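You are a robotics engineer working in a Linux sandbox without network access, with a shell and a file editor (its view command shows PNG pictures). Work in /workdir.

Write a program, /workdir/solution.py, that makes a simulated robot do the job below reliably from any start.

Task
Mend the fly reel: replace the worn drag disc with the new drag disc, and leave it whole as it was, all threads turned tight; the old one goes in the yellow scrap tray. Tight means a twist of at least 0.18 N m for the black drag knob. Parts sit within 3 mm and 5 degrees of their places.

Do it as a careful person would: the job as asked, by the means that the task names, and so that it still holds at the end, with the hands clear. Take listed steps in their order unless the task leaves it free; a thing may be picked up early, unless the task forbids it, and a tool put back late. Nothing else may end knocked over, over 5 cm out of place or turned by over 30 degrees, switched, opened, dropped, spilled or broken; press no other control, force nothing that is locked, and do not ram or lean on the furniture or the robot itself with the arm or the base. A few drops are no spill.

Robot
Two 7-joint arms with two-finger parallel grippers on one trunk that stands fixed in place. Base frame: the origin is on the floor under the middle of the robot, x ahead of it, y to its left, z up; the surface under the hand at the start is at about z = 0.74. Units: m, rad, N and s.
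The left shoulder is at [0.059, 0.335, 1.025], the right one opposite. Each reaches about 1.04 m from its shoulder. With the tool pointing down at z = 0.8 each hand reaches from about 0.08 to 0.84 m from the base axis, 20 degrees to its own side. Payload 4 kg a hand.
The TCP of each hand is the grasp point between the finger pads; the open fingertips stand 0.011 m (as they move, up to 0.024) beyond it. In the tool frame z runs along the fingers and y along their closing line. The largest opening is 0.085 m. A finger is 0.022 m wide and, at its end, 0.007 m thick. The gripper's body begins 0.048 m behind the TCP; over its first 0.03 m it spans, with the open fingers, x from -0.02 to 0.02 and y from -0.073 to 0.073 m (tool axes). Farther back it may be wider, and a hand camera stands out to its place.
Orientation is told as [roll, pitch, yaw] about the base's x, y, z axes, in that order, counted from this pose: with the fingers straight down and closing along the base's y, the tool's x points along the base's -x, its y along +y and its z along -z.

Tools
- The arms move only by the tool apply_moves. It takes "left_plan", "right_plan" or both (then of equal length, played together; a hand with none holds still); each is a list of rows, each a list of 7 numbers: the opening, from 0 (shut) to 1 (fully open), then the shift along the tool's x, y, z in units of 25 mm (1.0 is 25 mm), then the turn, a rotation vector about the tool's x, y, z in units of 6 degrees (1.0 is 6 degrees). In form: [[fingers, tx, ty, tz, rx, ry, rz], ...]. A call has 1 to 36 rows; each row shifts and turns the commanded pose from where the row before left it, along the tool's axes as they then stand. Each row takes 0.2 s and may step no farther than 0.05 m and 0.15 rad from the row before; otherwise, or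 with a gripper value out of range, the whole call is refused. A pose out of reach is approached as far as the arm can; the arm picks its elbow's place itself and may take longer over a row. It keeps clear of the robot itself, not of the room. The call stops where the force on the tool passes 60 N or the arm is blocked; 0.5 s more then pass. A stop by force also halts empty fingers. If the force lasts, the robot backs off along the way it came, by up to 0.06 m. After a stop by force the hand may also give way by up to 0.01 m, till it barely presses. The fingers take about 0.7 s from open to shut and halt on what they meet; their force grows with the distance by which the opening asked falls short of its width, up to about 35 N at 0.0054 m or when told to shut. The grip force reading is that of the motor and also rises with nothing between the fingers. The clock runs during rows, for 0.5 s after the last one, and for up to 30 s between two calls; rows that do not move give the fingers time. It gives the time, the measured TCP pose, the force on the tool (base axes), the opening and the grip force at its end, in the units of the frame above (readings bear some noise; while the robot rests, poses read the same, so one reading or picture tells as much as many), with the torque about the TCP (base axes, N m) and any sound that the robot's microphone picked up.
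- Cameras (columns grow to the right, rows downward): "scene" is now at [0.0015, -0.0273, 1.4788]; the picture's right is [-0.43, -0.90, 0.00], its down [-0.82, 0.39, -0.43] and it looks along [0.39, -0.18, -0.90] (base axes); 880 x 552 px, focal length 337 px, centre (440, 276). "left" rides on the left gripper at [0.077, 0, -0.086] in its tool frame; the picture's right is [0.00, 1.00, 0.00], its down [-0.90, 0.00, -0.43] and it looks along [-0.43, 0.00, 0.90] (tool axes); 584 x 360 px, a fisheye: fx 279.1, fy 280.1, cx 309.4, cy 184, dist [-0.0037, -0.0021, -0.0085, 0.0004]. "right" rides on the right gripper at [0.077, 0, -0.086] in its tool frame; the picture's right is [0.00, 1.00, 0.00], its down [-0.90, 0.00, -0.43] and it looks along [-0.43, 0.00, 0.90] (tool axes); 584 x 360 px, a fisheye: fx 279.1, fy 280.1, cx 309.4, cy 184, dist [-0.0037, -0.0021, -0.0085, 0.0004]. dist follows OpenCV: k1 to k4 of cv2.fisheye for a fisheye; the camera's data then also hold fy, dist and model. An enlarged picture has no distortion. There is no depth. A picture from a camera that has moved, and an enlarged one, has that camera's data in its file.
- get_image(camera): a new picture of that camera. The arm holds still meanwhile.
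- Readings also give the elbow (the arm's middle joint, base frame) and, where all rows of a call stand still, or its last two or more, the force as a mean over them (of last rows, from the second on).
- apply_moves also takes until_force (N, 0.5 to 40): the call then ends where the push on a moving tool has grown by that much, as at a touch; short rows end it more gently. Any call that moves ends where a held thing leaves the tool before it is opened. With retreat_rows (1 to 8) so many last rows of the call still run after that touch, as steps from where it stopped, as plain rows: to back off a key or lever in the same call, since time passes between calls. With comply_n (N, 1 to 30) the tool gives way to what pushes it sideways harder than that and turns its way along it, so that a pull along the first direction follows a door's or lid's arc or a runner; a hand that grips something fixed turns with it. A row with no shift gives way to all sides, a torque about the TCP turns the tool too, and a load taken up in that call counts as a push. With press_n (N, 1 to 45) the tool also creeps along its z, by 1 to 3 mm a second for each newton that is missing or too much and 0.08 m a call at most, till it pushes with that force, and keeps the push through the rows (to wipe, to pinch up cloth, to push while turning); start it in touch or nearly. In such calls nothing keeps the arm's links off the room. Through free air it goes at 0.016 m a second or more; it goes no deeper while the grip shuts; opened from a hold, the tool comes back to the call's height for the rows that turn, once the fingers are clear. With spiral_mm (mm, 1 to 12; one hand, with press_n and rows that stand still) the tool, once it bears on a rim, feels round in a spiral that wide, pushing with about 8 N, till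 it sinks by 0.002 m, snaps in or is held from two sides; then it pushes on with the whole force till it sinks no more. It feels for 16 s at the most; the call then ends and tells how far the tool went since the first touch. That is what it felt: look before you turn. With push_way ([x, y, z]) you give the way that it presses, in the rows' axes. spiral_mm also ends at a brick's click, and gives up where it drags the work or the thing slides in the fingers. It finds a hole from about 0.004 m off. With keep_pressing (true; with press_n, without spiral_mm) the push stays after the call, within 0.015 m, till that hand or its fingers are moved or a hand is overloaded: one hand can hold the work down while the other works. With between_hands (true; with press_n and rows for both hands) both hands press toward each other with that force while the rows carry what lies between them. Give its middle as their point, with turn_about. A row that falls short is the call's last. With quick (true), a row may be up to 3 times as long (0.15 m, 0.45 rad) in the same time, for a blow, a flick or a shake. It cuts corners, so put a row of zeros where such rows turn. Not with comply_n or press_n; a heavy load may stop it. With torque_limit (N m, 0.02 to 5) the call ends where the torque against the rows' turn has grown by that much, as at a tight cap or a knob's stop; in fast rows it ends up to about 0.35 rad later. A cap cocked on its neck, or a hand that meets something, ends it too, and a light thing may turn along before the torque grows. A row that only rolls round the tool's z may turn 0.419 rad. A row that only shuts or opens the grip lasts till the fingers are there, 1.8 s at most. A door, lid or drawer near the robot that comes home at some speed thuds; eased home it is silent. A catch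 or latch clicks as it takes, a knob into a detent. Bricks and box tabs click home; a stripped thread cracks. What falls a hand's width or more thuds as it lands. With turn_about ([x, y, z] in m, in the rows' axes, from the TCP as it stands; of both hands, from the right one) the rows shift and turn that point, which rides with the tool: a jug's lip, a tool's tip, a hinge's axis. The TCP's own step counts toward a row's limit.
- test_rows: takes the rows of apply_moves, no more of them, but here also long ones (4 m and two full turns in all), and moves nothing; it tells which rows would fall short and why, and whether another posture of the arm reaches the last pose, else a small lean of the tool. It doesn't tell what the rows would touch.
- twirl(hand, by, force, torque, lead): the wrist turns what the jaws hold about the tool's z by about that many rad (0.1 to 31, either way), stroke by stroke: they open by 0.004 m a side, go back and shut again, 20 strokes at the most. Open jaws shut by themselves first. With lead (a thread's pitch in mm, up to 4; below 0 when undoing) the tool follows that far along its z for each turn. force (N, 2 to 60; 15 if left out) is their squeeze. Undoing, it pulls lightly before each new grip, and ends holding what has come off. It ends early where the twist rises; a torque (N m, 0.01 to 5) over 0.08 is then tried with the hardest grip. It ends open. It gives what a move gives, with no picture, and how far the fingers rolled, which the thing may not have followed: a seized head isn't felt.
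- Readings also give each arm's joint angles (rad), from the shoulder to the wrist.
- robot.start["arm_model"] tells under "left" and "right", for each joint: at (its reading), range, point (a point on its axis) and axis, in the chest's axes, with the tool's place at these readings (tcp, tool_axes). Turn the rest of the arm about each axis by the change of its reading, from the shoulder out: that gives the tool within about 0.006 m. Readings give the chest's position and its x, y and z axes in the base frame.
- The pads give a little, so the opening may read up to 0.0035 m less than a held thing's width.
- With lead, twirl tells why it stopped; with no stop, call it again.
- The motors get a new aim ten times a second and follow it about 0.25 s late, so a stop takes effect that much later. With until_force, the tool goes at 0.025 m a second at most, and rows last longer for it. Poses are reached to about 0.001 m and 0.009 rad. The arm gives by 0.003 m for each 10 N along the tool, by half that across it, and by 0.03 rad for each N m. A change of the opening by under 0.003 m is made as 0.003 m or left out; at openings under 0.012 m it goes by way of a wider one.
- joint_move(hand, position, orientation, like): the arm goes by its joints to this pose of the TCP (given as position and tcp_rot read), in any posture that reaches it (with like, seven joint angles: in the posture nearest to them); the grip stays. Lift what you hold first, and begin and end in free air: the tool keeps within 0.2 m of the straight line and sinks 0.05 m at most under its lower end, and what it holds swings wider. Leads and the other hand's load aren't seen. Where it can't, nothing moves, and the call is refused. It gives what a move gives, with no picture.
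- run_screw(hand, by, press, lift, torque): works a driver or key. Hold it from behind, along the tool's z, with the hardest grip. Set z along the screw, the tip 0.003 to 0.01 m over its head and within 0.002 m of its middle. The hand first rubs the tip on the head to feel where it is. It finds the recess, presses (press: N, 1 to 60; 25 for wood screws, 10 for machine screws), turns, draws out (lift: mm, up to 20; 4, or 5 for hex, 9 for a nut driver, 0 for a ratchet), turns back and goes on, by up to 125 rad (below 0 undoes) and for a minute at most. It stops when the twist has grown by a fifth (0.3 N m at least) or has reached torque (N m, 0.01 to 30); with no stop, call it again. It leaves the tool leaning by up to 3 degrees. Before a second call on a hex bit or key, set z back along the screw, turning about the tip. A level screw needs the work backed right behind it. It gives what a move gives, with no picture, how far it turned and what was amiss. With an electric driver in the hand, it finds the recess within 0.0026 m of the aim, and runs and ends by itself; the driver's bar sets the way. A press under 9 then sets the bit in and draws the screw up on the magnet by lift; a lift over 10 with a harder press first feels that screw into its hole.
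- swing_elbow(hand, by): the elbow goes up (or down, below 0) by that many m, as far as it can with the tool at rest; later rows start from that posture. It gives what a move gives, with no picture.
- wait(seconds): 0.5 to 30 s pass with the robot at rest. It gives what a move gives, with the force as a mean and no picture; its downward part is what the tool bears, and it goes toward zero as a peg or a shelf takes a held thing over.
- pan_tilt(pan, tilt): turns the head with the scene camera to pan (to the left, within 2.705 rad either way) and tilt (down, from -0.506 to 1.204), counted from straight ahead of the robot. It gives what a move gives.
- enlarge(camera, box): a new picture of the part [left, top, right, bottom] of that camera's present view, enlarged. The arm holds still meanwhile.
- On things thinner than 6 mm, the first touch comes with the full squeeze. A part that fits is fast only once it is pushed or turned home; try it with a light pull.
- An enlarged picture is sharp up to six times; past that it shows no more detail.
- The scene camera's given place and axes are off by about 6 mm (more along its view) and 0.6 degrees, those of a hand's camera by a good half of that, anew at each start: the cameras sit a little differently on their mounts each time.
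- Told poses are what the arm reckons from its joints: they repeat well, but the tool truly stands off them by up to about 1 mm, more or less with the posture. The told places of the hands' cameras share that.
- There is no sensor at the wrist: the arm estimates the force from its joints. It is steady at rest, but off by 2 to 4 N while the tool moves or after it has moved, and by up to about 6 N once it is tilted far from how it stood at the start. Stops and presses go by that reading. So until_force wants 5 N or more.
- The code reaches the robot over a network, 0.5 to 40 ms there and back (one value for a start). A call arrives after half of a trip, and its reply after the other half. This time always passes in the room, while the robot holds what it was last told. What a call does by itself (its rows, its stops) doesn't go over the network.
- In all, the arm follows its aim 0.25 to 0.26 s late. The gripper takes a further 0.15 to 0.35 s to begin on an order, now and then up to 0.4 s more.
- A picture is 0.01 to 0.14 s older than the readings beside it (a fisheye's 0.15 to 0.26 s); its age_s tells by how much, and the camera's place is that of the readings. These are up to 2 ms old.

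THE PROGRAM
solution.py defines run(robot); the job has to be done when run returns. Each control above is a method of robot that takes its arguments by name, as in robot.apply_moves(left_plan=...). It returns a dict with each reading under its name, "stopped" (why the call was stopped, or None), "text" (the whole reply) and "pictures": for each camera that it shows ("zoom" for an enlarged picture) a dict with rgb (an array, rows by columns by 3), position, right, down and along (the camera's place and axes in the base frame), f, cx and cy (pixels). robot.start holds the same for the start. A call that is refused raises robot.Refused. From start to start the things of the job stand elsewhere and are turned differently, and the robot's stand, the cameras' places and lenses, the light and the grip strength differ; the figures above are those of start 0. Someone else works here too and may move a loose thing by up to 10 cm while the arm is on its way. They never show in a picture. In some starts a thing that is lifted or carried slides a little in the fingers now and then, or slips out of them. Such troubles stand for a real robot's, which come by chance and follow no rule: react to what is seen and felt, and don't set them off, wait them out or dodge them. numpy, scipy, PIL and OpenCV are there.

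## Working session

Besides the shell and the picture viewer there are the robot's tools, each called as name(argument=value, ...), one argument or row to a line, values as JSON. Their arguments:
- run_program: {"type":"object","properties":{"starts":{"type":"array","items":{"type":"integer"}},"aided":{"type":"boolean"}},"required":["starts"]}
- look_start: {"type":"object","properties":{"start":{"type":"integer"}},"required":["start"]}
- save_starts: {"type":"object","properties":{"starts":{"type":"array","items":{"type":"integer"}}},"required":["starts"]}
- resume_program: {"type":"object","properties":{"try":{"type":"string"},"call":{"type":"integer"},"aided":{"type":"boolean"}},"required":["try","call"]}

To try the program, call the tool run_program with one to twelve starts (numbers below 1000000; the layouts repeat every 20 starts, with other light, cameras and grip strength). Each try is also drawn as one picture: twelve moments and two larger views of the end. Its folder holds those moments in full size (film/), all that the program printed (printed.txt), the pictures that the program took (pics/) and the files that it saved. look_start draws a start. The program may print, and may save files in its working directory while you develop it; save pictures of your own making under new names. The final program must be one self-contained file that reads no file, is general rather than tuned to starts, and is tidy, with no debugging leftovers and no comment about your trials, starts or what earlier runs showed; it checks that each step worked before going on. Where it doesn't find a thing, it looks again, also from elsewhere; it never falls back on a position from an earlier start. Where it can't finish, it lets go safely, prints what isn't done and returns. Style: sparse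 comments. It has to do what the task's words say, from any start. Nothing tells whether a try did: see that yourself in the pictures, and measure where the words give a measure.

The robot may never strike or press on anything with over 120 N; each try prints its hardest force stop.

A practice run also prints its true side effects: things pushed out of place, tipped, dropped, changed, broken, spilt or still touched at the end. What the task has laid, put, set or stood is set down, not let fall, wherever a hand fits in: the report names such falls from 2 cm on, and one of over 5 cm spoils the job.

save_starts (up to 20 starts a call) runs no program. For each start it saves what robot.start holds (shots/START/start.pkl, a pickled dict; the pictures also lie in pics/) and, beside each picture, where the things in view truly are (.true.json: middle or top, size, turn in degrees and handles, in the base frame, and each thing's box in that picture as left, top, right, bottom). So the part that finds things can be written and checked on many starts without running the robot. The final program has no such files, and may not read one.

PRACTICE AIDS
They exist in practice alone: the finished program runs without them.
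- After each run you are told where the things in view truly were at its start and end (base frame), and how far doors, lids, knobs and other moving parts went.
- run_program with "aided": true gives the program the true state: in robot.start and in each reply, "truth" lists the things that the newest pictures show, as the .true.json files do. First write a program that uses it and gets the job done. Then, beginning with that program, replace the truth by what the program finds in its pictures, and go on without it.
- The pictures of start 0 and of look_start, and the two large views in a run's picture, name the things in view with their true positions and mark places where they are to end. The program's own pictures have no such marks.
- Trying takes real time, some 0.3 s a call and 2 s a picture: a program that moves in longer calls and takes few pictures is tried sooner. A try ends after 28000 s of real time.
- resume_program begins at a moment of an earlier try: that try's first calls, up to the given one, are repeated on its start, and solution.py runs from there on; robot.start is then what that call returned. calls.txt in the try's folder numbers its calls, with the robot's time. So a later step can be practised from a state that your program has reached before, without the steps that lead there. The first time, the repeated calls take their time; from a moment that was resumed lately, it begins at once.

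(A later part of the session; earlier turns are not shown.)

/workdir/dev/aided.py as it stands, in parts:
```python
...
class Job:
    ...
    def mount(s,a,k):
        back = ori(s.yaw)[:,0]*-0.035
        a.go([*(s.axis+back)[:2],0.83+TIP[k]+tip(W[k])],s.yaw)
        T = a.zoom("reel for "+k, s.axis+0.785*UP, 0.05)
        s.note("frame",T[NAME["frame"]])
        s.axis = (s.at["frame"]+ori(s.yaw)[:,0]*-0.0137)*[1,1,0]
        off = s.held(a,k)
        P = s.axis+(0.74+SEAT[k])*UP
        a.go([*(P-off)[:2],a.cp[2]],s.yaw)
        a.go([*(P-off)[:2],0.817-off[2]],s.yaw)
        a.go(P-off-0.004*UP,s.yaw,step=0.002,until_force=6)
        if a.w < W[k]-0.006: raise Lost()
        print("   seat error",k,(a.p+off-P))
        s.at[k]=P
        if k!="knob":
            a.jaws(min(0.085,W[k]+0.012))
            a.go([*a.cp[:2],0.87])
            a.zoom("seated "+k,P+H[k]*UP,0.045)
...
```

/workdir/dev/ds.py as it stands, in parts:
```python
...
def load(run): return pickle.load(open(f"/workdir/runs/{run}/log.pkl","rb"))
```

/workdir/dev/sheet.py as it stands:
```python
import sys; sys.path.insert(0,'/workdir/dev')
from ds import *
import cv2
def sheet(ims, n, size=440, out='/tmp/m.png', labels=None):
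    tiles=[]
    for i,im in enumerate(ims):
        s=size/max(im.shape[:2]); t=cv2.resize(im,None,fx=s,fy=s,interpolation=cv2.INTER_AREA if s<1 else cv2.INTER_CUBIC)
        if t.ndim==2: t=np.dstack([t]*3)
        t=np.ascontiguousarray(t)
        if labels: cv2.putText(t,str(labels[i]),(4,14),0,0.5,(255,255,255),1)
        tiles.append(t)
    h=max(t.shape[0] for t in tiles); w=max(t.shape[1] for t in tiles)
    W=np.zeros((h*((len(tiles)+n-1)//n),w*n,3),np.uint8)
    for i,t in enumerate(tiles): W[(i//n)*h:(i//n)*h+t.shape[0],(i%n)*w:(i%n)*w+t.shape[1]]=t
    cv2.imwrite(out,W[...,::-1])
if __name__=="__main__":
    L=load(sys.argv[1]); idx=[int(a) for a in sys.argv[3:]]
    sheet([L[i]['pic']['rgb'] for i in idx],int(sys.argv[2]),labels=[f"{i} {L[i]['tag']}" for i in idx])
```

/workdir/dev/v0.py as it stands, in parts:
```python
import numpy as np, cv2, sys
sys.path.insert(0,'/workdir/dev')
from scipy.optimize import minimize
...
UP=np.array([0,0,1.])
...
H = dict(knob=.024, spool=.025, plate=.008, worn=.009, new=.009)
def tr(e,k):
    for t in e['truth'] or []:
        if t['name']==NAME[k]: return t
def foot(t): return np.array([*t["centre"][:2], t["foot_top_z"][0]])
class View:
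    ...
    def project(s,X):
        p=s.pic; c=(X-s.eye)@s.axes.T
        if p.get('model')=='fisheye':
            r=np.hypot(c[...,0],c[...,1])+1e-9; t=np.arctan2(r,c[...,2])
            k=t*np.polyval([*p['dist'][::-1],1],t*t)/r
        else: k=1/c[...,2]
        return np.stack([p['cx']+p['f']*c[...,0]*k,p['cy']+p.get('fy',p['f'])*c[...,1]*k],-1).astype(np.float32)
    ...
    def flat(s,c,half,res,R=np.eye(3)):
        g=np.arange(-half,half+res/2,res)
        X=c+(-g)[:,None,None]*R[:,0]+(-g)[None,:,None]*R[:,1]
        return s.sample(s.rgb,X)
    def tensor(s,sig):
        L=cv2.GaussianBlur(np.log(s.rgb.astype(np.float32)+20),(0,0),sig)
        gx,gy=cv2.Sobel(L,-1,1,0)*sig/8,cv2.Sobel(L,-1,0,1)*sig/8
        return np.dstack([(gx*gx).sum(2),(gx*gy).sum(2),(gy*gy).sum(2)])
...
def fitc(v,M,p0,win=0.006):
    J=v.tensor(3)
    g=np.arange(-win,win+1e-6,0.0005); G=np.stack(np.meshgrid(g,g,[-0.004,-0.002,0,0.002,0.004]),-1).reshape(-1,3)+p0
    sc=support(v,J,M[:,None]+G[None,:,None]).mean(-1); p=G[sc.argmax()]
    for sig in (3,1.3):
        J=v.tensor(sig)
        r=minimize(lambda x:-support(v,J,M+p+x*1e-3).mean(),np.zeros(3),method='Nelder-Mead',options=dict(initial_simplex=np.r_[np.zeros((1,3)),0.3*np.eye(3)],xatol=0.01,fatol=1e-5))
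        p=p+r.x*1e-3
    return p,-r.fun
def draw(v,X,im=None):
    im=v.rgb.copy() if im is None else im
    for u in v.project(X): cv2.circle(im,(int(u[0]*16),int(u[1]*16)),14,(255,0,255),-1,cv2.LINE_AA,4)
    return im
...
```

View /tmp/m.png

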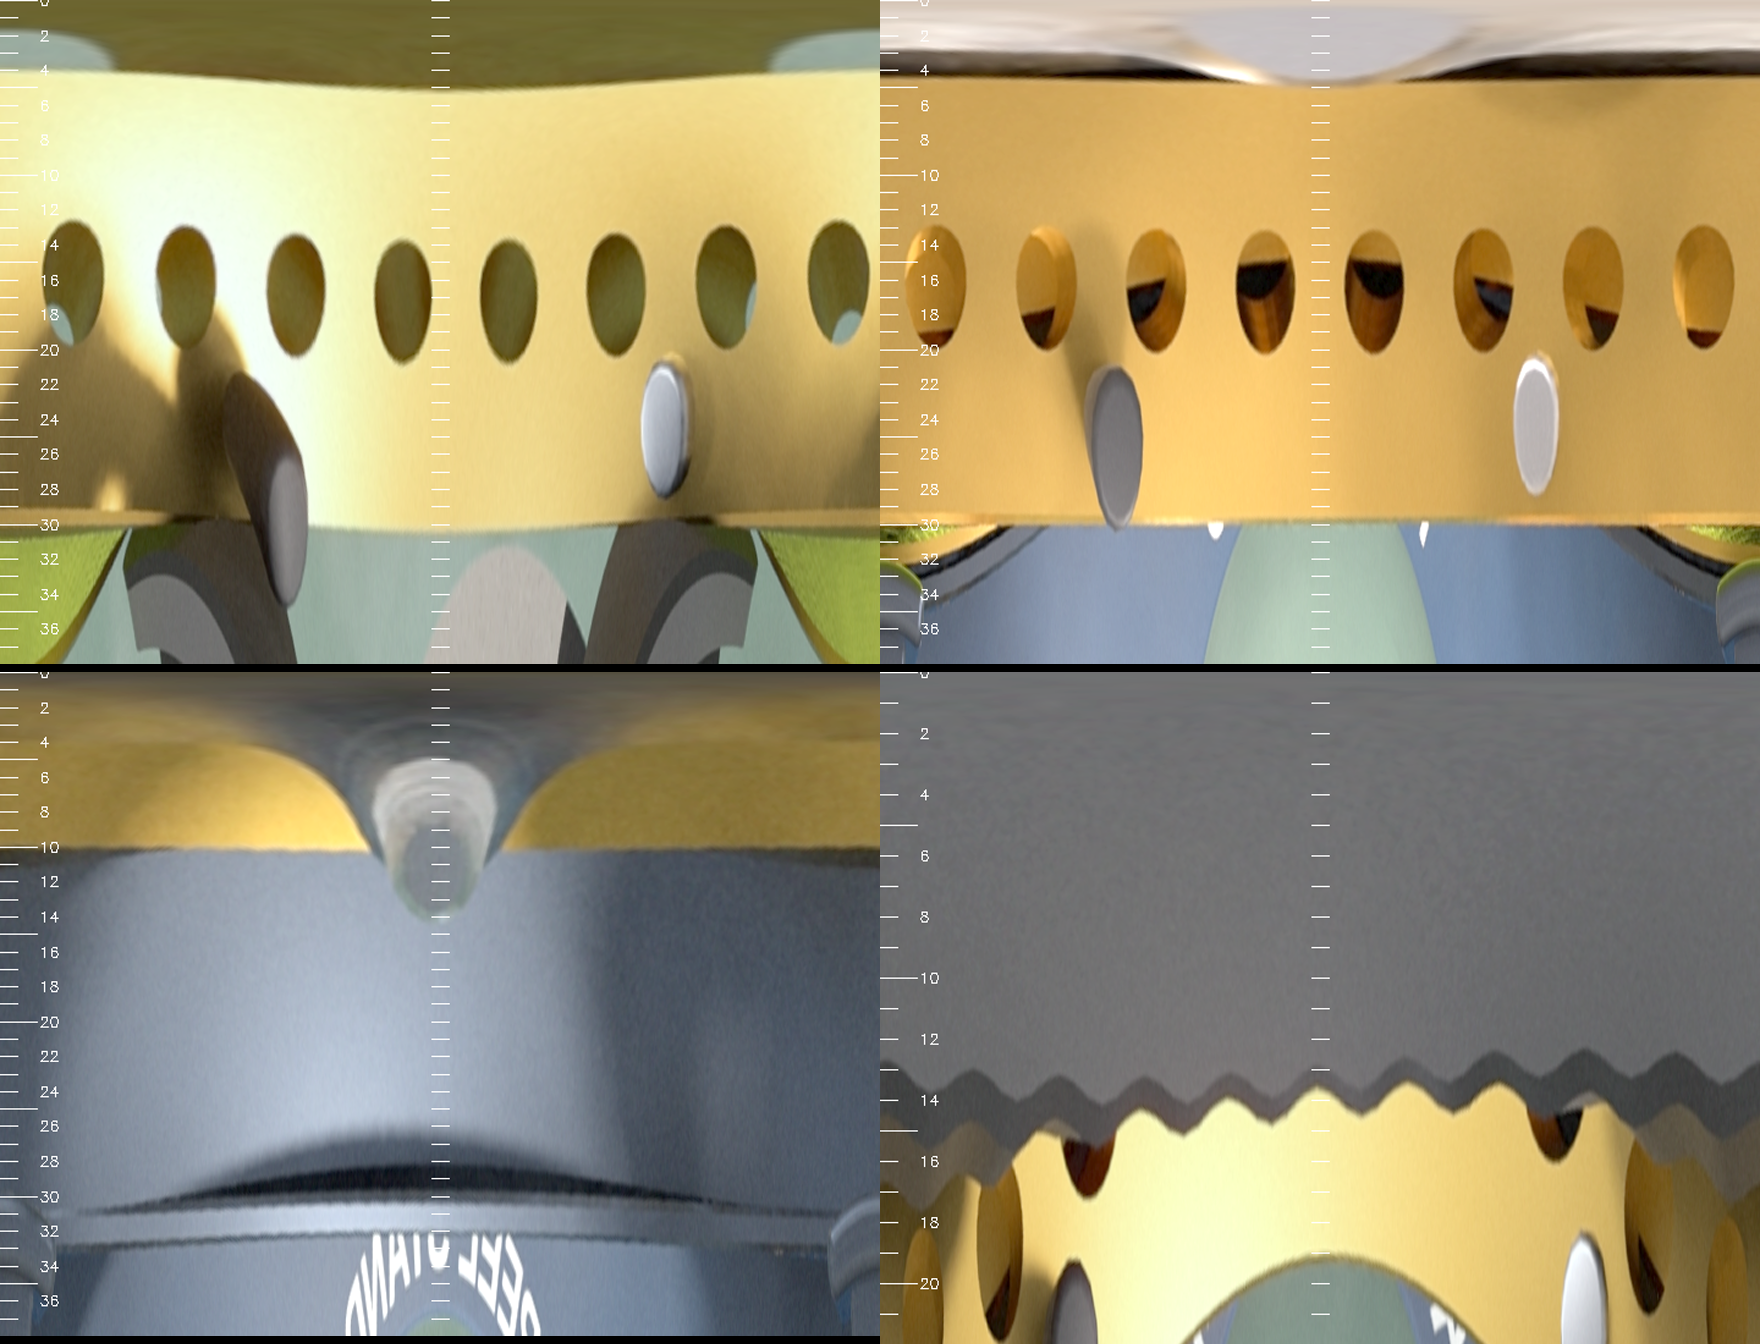

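```bash
cd /workdir && cat > dev/v1.py <<'E'
import numpy as np, cv2, sys, time
sys.path.insert(0,'/workdir/dev')
from scipy.optimize import minimize
from scipy.spatial.transform import Rotation as Rot
from v0 import View, tr, foot, H, UP, load, sheet, draw
def edge(r, z=0, side=0, at=(0,0), wave=0, n=48):
    a=np.linspace(0,2*np.pi,n,endpoint=False)
    def pts(a):
        q=r+wave*np.cos(10*a)
        return np.c_[at[0]+q*np.cos(a),at[1]+q*np.sin(a),np.full(n,z)]*1e-3
    return np.c_[pts(a),pts(a+0.02),side*np.cos(a),side*np.sin(a)]
def placed(M,p,R): return np.stack([M[:,:3],M[:,3:6]])@R.T+p
def visible(M,v,p,R):
    d=R.T@(v.eye-p); return M[M[:,6:]@d[:2]/np.hypot(*d[:2])>=np.where(M[:,6:].any(1),0.45,0)]
def support(v,J,X,s0=0.03):
    uv=v.project(X); t=uv[1]-uv[0]; t/=np.linalg.norm(t,axis=-1,keepdims=True)
    j=cv2.remap(J,uv[0].reshape(-1,uv.shape[-2],2),None,cv2.INTER_LINEAR).reshape(*t.shape[:-1],3)
    al=np.abs(j[...,0]*t[...,0]**2+2*j[...,1]*t[...,0]*t[...,1]+j[...,2]*t[...,1]**2)
    ac=np.sqrt(np.abs(j[...,0]+j[...,2]-al)); al=np.sqrt(al)
    return ((ac-al)/(ac+al+s0)).mean(-1)
def nm(f,n,step):
    r=minimize(f,np.zeros(n),method='Nelder-Mead',options=dict(initial_simplex=np.r_[np.zeros((1,n)),step*np.eye(n)],xatol=0.01,fatol=1e-5,maxfev=600)); return r.x,-r.fun
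def refine(v,M,p,R,tilt=False,spin=False,sigs=(3,1.5),Js=None):
    M=visible(M,v,p,R)
    for sig in sigs:
        J=Js[sig] if Js else v.tensor(sig)
        ray=(p-v.eye)/np.linalg.norm(p-v.eye); B=np.array([v.axes[0],np.cross(ray,v.axes[0]),5*ray])*1e-3
        def pose(x):
            w=np.zeros(3); w[:2]=x[3:5]*0.05 if tilt else 0; w[2]=x[-1]*0.05 if spin else 0
            return p+x[:3]@B, R@Rot.from_rotvec(w).as_matrix()
        x,sc=nm(lambda x:-support(v,J,placed(M,*pose(x))),3+2*tilt+spin,0.1*sig)
        p,R=pose(x)
    return p,R,sc
def search(v,M,p,R,win,depths,spins=None):
    J=v.tensor(3); ray=(p-v.eye)/np.linalg.norm(p-v.eye); B=np.array([v.axes[0],np.cross(ray,v.axes[0]),ray])
    g=np.arange(-win,win+1e-6,0.0004); G=(np.stack(np.meshgrid(g,g,depths),-1).reshape(-1,3)@B)
    X=placed(visible(M,v,p,R),p,R)[:,::2]
    sc=support(v,J,X[:,None]+G[None,:,None]); return p+G[sc.argmax()]
E
cat > dev/geo.py <<'E'
from v1 import *
np.set_printoptions(precision=2,suppress=True,linewidth=200)
k=sys.argv[1]
def model(k,g,round_only=False):
    if k=='spool':
        M=[edge(g[0]),edge(30,-g[1],1),edge(30,-g[2],1),edge(g[3],n=16)]
        if not round_only: M+=[edge(g[4],at=(g[5]*np.cos(a),g[5]*np.sin(a)),n=12) for a in np.radians(22.5+45*np.arange(8))]
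    if k=='plate': M=[edge(g[0]),edge(18.5,-g[1],1),edge(18.5,-g[2],1),edge(g[3],n=24),edge(g[4],-g[5],-1,n=24)]
    if k in('new','worn'): M=[edge(20),edge(g[0],n=32),edge(g[0],-g[1],-1,n=32),edge(g[2],-g[1],-1,n=32),edge(20,-g[1],1)]
    return np.vstack(M)
g0=dict(spool=[29.5,0.5,2,4.5,3.5,16.5],plate=[17.7,0.8,7.2,5.3,4.5,0.8],new=[6.5,3,4.55],worn=[6.5,3,4.55])[k]
D=[]
for run in ("010_start1","010_start2","010_start6"):
    for i,e in enumerate(load(run)):
        if e['tag'] not in('held '+k,'near '+k) or e['hand']!='left' or not tr(e,k) or (e['tag'][0]=='h' and e['w']<0.02): continue
        v=View(e['pic']); p0=foot(tr(e,k))+H[k]*UP; R=np.eye(3)
        p=search(v,model(k,g0,True),p0,R,0.008,np.arange(-0.008,0.0081,0.002))
        Js={s:v.tensor(s) for s in (3,1.5)}
        if k=='spool':
            Rs=Rot.from_euler('z',np.arange(0,45,1.5)[:,None],degrees=True).as_matrix()
            R=Rs[np.argmax([support(v,Js[3],placed(model(k,g0),p,r)) for r in Rs])]
        p,R,sc=refine(v,model(k,g0),p,R,True,k=='spool',Js=Js)
        D.append([run[-1],i,e,v,Js,p,R,p0])
g=np.array(g0,float)
for it in range(3):
    def f(x): return -np.mean([support(d[3],d[4][1.5],placed(visible(model(k,g+x),d[3],d[5],d[6]),d[5],d[6])) for d in D])
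    x,sc=nm(f,len(g),0.1); g=g+x; print(g,round(sc,3))
    for d in D: d[5],d[6],s=refine(d[3],model(k,g),d[5],d[6],True,k=='spool',sigs=(1.5,),Js=d[4]); d.append(s)
for d in D: print(d[0],d[1],d[2]['tag'],d[2]['R'].T@(d[5]-d[7])*1e3,'tilt',np.degrees(d[2]['R'].T@d[6][:,2])[:2],tr(d[2],k)['tilt'],round(d[-1],2))
E
cd dev; (python3 geo.py spool; python3 geo.py plate) > /tmp/a.txt & (python3 geo.py new; python3 geo.py worn) > /tmp/b.txt; wait; cat /tmp/a.txt /tmp/b.txt
```

```text
[29.46  0.43  2.    4.69  3.62 16.53] 0.731
[29.46  0.53  2.    4.69  3.62 16.53] 0.733
[29.46  0.53  2.    4.69  3.62 16.53] 0.733
1 3 near spool [-0.65 -0.06 -2.19] tilt [0.2 0.2] 0 0.33
1 12 near spool [-2.73 -0.66  0.77] tilt [0.46 0.14] 0 0.82
1 13 held spool [-3.3  -1.57  0.  ] tilt [ 0.58 -0.1 ] 0 0.8
1 14 held spool [-3.46 -1.94 -0.89] tilt [ 0.68 -0.01] 1 0.79
1 54 near spool [-4.35 -1.92  0.56] tilt [0.73 0.91] 0 0.82
1 55 held spool [-3.02 -1.53 -0.14] tilt [0.43 0.31] 0 0.79
1 57 held spool [-2.9  -0.92 -0.67] tilt [0.18 0.48] 0 0.81
2 3 near spool [ 5.34  2.44 -4.59] tilt [0.06 0.06] 0 0.49
2 12 near spool [ 7.7   4.05 -5.52] tilt [ 0.28 -0.23] 0 0.76
2 13 held spool [ 6.26  1.75 -6.48] tilt [ 0.89 -0.97] 1 0.78
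2 14 held spool [ 5.9   2.64 -6.26] tilt [ 0.85 -0.89] 1 0.77
2 60 near spool [ 4.24  3.11 -6.64] tilt [ 0.58 -0.45] 0 0.78
2 61 held spool [ 6.37  1.84 -5.83] tilt [ 0.87 -0.26] 0 0.77
2 63 held spool [ 6.96  1.92 -6.14] tilt [ 0.81 -0.19] 0 0.78
6 3 near spool [ 1.92 -0.98 -4.35] tilt [ 0.4  -0.39] 0 0.49
6 12 near spool [ 2.4  -0.58 -4.04] tilt [-0.09 -0.38] 0 0.75
6 13 held spool [ 2.23 -0.34 -5.75] tilt [0.47 0.7 ] 1 0.79
6 14 held spool [ 2.51 -0.55 -5.19] tilt [0.58 0.58] 1 0.77
6 56 near spool [ 1.48 -0.66 -4.66] tilt [0.22 0.3 ] 0 0.77
6 57 held spool [ 1.81 -0.31 -4.49] tilt [ 0.74 -0.12] 0 0.77
6 59 held spool [ 1.88 -0.42 -5.12] tilt [ 0.66 -0.09] 0 0.78
[17.67  0.86  7.2   5.42  4.47  0.8 ] 0.729
[17.67  0.86  7.2   5.42  4.47  0.8 ] 0.73
[17.67  0.86  7.2   5.42  4.47  0.8 ] 0.73
1 16 near plate [ 0.64 -0.74 -9.08] tilt [-3.66  0.53] 0 0.57
1 17 held plate [-3.73 -1.7  -0.4 ] tilt [ 0.63 -0.29] 0 0.83
1 18 held plate [-3.02 -1.57 -0.64] tilt [0.19 0.28] 0 0.82
1 48 near plate [-5.12 -1.05  1.72] tilt [9.39 2.61] 0 0.82
1 49 held plate [-3.34 -2.29 -0.31] tilt [0.94 0.73] 0 0.81
1 51 held plate [-3.21 -1.15  0.12] tilt [-0.38  0.36] 0 0.79
2 16 near plate [ 6.38  3.   -6.54] tilt [ 7.1  -0.26] 0 0.64
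2 17 held plate [ 6.77  2.29 -6.61] tilt [1.4  0.57] 0 0.73
2 18 held plate [ 6.91  2.41 -6.84] tilt [ 0.64 -0.11] 0 0.76
2 54 near plate [ 6.03  2.06 -6.44] tilt [7.07 1.17] 0 0.75
2 55 held plate [ 6.81  2.31 -6.5 ] tilt [0.24 0.12] 0 0.77
2 57 held plate [ 6.2   2.48 -6.55] tilt [0.55 0.2 ] 0 0.72
6 16 near plate [ 2.35 -0.17 -6.93] tilt [-0.55  0.34] 0 0.57
6 17 held plate [ 1.46 -0.46 -4.69] tilt [0.88 0.51] 0 0.72
6 18 held plate [ 2.41 -0.43 -5.11] tilt [0.48 0.02] 0 0.74
6 50 near plate [ 1.64 -0.98 -4.41] tilt [ 7.32 -0.31] 0 0.69
6 51 held plate [ 2.14 -0.33 -5.41] tilt [ 0.73 -0.56] 0 0.73
6 53 held plate [ 1.72 -0.97 -4.58] tilt [ 0.73 -0.48] 0 0.7
[6.54 3.06 4.59] 0.699
[6.54 3.06 4.59] 0.7
[6.54 3.06 4.59] 0.7
1 42 near new [-3.1   1.64  2.79] tilt [0.39 0.97] 0 0.71
1 43 held new [-4.16 -1.7   1.04] tilt [0.67 0.39] 0 0.7
1 45 held new [-4.12 -1.86  0.27] tilt [ 0.52 -0.04] 0 0.67
2 48 near new [ 8.81  3.26 -3.85] tilt [-0.01 -0.94] 0 0.71
2 49 held new [ 5.35  2.12 -5.4 ] tilt [ 0.66 -0.24] 0 0.69
2 51 held new [ 5.95  2.83 -5.37] tilt [ 0.83 -0.6 ] 0 0.69
6 44 near new [ 1.36 -0.85 -3.54] tilt [-0.26 -0.77] 0 0.75
6 45 held new [ 1.09 -0.41 -4.59] tilt [ 0.52 -0.32] 0 0.69
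6 47 held new [ 1.13 -0.6  -3.66] tilt [ 0.86 -0.88] 0 0.69
[6.51 2.99 4.54] 0.553
[6.51 2.99 4.54] 0.556
[6.51 2.99 4.54] 0.556
1 20 near worn [-2.75 -4.81  1.71] tilt [-0.18  0.13] 0 0.48
1 21 held worn [-5.11 -1.45  0.87] tilt [ 0.73 -0.95] 0 0.68
1 22 held worn [-1.97 -0.84 -1.81] tilt [-0.12 -0.44] 0 0.59
2 20 near worn [ 5.8   3.42 -3.23] tilt [ 4.48 -0.22] 0 0.52
2 21 held worn [0.21 1.   5.79] tilt [-1.61 -1.17] 0 0.36
2 26 near worn [ 7.96  2.78 -2.75] tilt [2.72 1.81] 0 0.51
2 27 held worn [ 6.15  1.98 -5.13] tilt [ 0.58 -0.3 ] 0 0.61
2 28 held worn [ 6.17  2.64 -5.01] tilt [ 0.71 -0.25] 0 0.68
6 20 near worn [ 0.78  0.96 -2.2 ] tilt [2.73 1.86] 0 0.48
6 21 held worn [ 1.21 -1.2  -4.06] tilt [0.63 0.21] 0 0.59
6 22 held worn [ 2.88 -1.05 -6.18] tilt [-1.92 -1.28] 0 0.65
```

```bash
cd /workdir/dev && cat > geo2.py <<'E'
from v1 import *
np.set_printoptions(precision=2,suppress=True,linewidth=200)
k='knob'
def model(g,w=1):
    return np.vstack([edge(g[0],wave=g[1]*w,n=80),edge(g[2],-g[3],wave=g[4]*w,n=80),edge(g[2],-g[5],1,wave=g[4]*w,n=80)])
g0=[13.2,0.45,14.15,1.0,0.5,10]
D=[]
off={'1':[-3.3,-1.5,0],'2':[6,2.3,-5.5],'6':[1.7,-0.6,-4.3]}
for run in ("010_start1","010_start2","010_start6"):
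    for i,e in enumerate(load(run)):
        if e['tag'] not in('held '+k,'near '+k) or e['hand']!='left' or not tr(e,k): continue
        v=View(e['pic'],-e['R']@off[run[-1]]*1e-3); p0=foot(tr(e,k))+H[k]*UP
        Js={s:v.tensor(s) for s in (3,1.5)}
        best=None
        for a in np.arange(0,36,4):
            R=Rot.from_euler('z',a,degrees=True).as_matrix()
            p=search(v,model(g0)[:160],p0,R,0.003,[0])
            sc=support(v,Js[3],placed(model(g0)[:160],p,R))
            if best is None or sc>best[0]: best=(sc,p,R)
        p,R,sc=refine(v,model(g0)[:160],best[1],best[2],False,True,Js=Js)
        D.append([run[-1],i,e,v,Js,p,R,p0])
g=np.array(g0,float)
hs=np.arange(5,18,0.25); sc=[np.mean([support(d[3],d[4][1.5],placed(visible(model([*g[:5],h])[160:],d[3],d[5],d[6]),d[5],d[6])) for d in D]) for h in hs]; g[5]=hs[np.argmax(sc)]; print(g[5],max(sc))
for it in range(3):
    def f(x): return -np.mean([support(d[3],d[4][1.5],placed(visible(model(g+x),d[3],d[5],d[6]),d[5],d[6])) for d in D])
    x,sc=nm(f,len(g),0.1); g=g+x; print(g,round(sc,3))
    for d in D: d[5],d[6],s=refine(d[3],model(g),d[5],d[6],d[2]['tag'][0]=='h',True,Js=d[4]); d.append(s)
for d in D: print(d[0],d[1],d[2]['tag'],d[2]['R'].T@(d[5]-d[7])*1e3,'tilt',np.degrees(d[2]['R'].T@d[6][:,2])[:2],tr(d[2],k)['tilt'],round(d[-1],2))
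ims=[]
for d in D[:4]+D[7:11]+D[14:18]:
    im=(255*(d[3].rgb/255)**0.5).astype(np.uint8); ims.append(draw(d[3],placed(visible(model(g),d[3],d[5],d[6]),d[5],d[6])[0],im))
sheet(ims,4)
E
python3 geo2.py
```

```text
12.0 0.6374369
[13.13  0.41 14.47  1.69  0.44 11.14] 0.572
[13.07  0.4  14.5   1.65  0.45 11.22] 0.658
[13.07  0.4  14.5   1.65  0.45 11.22] 0.659
1 8 near knob [ 0.63 -0.66  0.46] tilt [-0.23  0.11] 0 0.76
1 9 held knob [ 1.63 -0.84 -0.24] tilt [0.61 0.04] 0 0.61
1 10 held knob [-0.22 -0.77 -0.87] tilt [0.59 0.11] 0 0.63
1 60 near knob [-1.59 -1.   -0.39] tilt [0.29 0.11] 0 0.74
1 61 held knob [-0.26 -0.   -0.43] tilt [0.8 0.8] 0 0.6
1 63 held knob [-0.77  0.15 -0.28] tilt [1.21 0.7 ] 0 0.64
1 65 near knob [-1.42 -0.58  0.77] tilt [0.   0.11] 0 0.74
2 8 near knob [ 0.4   1.03 -0.55] tilt [0.   0.23] 0 0.66
2 9 held knob [ 1.42  1.81 -0.75] tilt [-0.04  0.3 ] 0 0.61
2 10 held knob [-0.05 -0.13 -0.38] tilt [0.32 0.13] 0 0.65
2 66 near knob [ 0.37 -0.34 -0.22] tilt [0.17 0.11] 0 0.7
2 67 held knob [ 0.04 -0.17 -1.17] tilt [ 0.58 -0.37] 0 0.65
2 69 held knob [ 0.79 -0.4  -0.53] tilt [0.51 0.04] 0 0.62
2 71 near knob [ 0.16  0.03 -0.05] tilt [0.   0.11] 0 0.67
6 8 near knob [ 0.49  0.82 -1.2 ] tilt [-0.23  0.  ] 0 0.65
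6 9 held knob [ 0.54 -0.37 -0.39] tilt [ 1.44 -0.69] 1 0.62
6 10 held knob [ 0.14  0.26 -1.06] tilt [ 0.93 -0.64] 1 0.67
6 62 near knob [0.46 0.35 0.4 ] tilt [0.11 0.11] 0 0.69
6 63 held knob [-0.12  0.75 -0.64] tilt [0.54 0.1 ] 0 0.67
6 65 held knob [ 0.24  0.28 -0.29] tilt [0.59 0.36] 0 0.65
6 67 near knob [-0.17 -0.09  0.66] tilt [0.06 0.  ] 0 0.62
```

View /tmp/m.png

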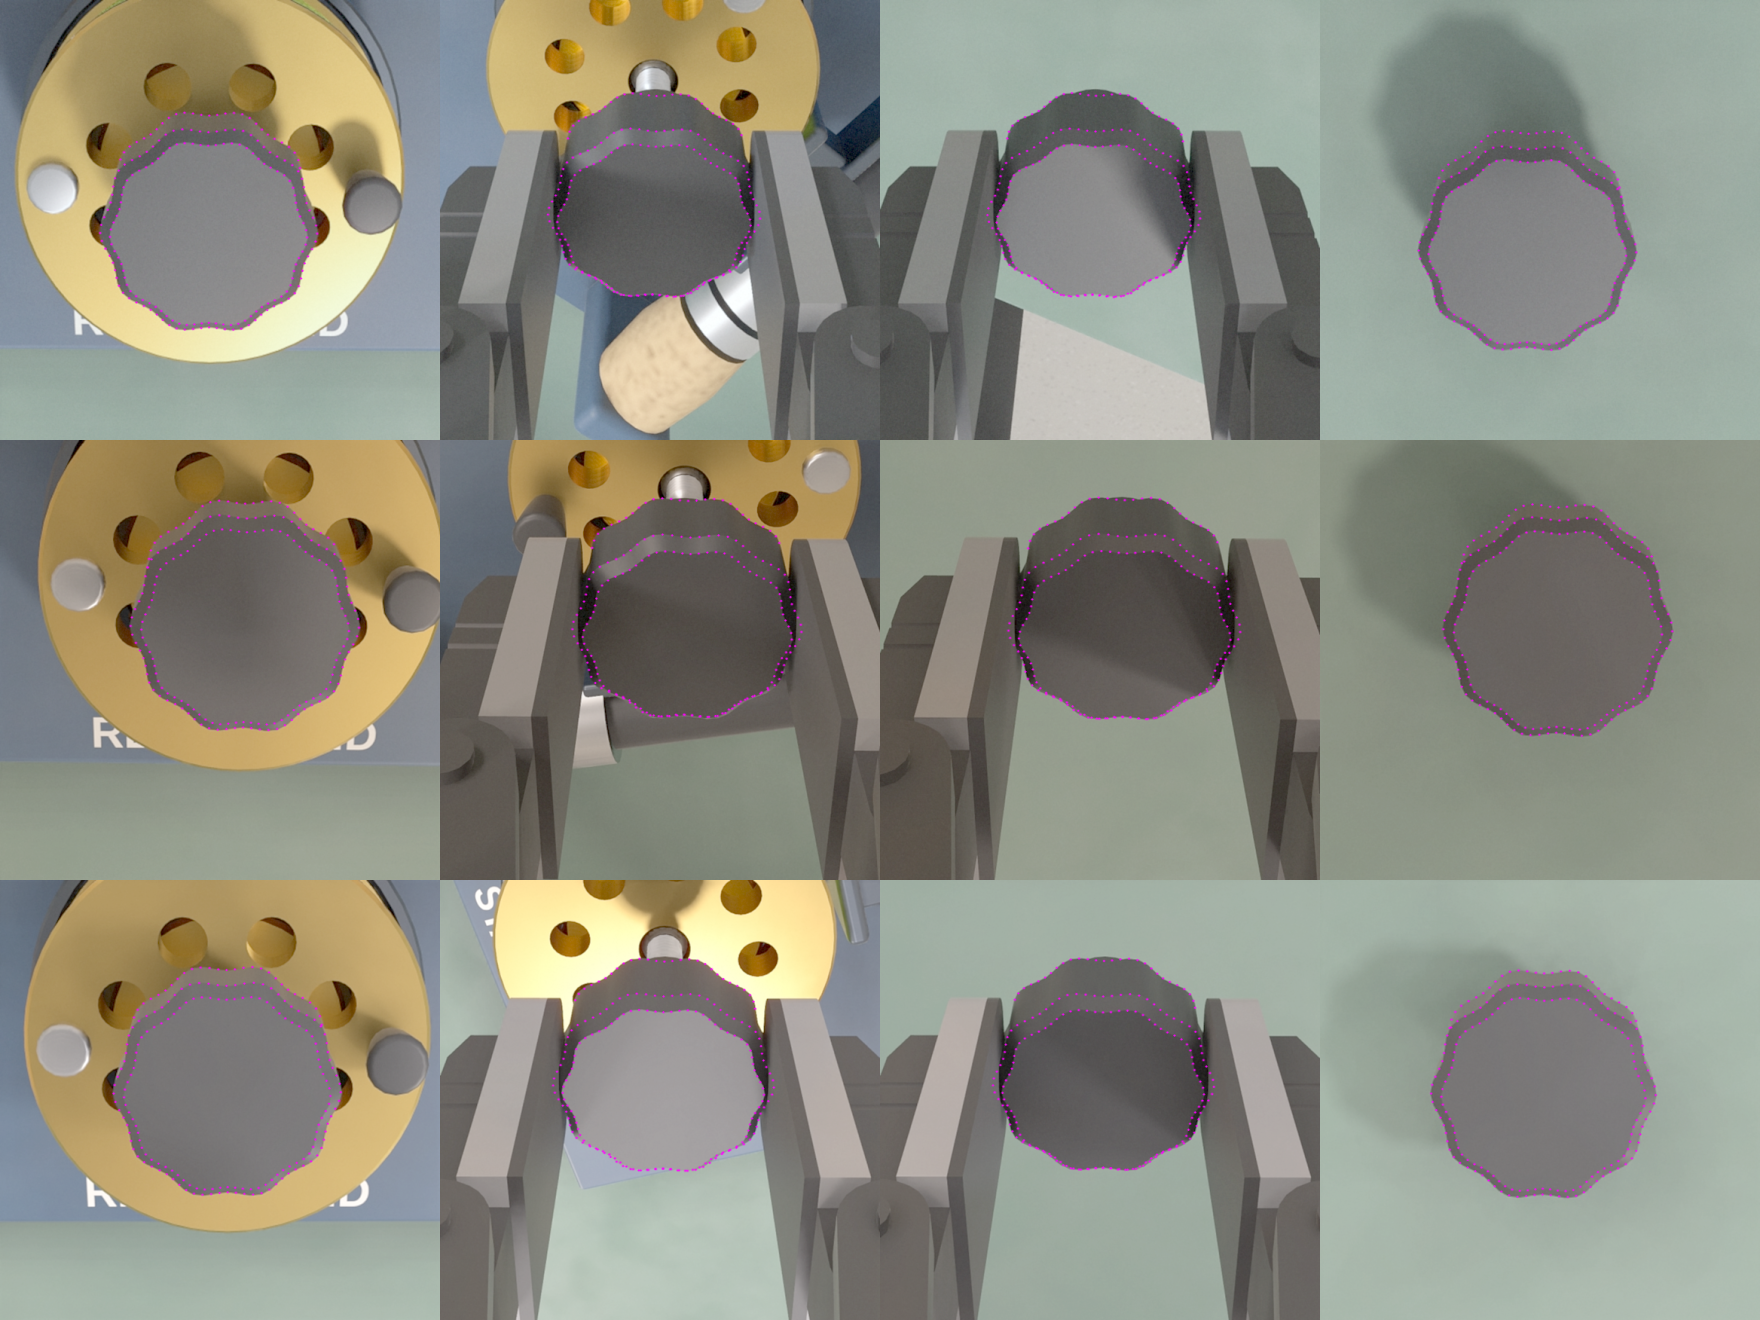

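```bash
cd /workdir/dev && cat > geo3.py <<'E'
from v1 import *
np.set_printoptions(precision=2,suppress=True,linewidth=200)
def dish(g): return np.vstack([edge(10,n=40),edge(g[0],-g[1]),edge(g[2],-g[1]),edge(g[2],-g[3],-1)])
def tipm(g): return np.vstack([edge(g[0],n=24),edge(g[1],-g[2],n=24)])
off={'1':[-3.3,-1.5,0],'2':[6,2.3,-5.5],'6':[1.7,-0.6,-4.3]}
D=[];ims=[]
for run in ("010_start1","010_start2","010_start6"):
    L=load(run)
    for i,e in enumerate(L):
        if e['tag']!='reel for new': continue
        v=View(e['pic'],-e['R']@off[run[-1]]*1e-3); p0=np.array([*foot(tr(L[3],'spool'))[:2],0.777]); Js={s:v.tensor(s) for s in (3,1.5)}
        p=search(v,edge(10),p0,np.eye(3),0.004,[0]); D.append([v,Js,p,p0,e])
for side in (0,):
    zs=np.arange(-8,3,0.25); rs=np.arange(29,35,0.1)
    S=np.array([[np.mean([support(d[0],d[1][1.5],placed(edge(r,z),d[2],np.eye(3))) for d in D]) for r in rs] for z in zs])
    for _ in range(5):
        a,b=np.unravel_index(S.argmax(),S.shape); print('ring',rs[b].round(2),zs[a],S.max().round(2)); S[max(0,a-6):a+7,max(0,b-3):b+4]=0
for d in D:
    ims.append(d[0].flat(d[2],0.04,0.00012,d[4]['R']@np.diag([1,-1,-1])))
for run in ("010_start1","010_start2","010_start6"):
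    L=load(run)
    for i,e in enumerate(L):
        if not e['tag'].startswith('reel for'): continue
        v=View(e['pic'],-e['R']@off[run[-1]]*1e-3); p0=np.array([*foot(tr(L[3],'spool'))[:2],0.811])
        if len(ims)<15: ims.append(v.flat(p0,0.008,0.00004,e['R']@np.diag([1,-1,-1])))
sheet([(255*(im/255)**0.6).astype(np.uint8) for im in ims],5,size=350)
E
python3 geo3.py
python3 - <<'E'
import re,numpy as np
np.set_printoptions(precision=1,suppress=True,linewidth=200)
for r in ("010_start1","010_start2"):
    ls=open(f"/workdir/runs/{r}/printed.txt").read().splitlines()
    for i,l in enumerate(ls):
        if "seat error" in l:
            o=[]
            for k in ls[i-3:i]:
                m=re.search(r"go \[([^\]]*)\].* p \[([^\]]*)\] rot \[([^\]]*)\].*F \[([^\]]*)\]",k)
                o.append(f"{(np.fromstring(m[2],sep=' ')-np.fromstring(m[1],sep=' '))*1e3} F{np.fromstring(m[4],sep=' ')} rot {m[3][:14]}")
            print(" | ".join(o),l)
E
```

```text
ring 30.7 -3.25 0.71
ring 30.6 -6.5 0.7
ring 31.4 -5.0 0.7
ring 30.6 -1.5 0.67
ring 31.7 -6.75 0.67Traceback (most recent call last):
  File "<stdin>", line 10, in <module>
TypeError: 'NoneType' object is not subscriptable
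```

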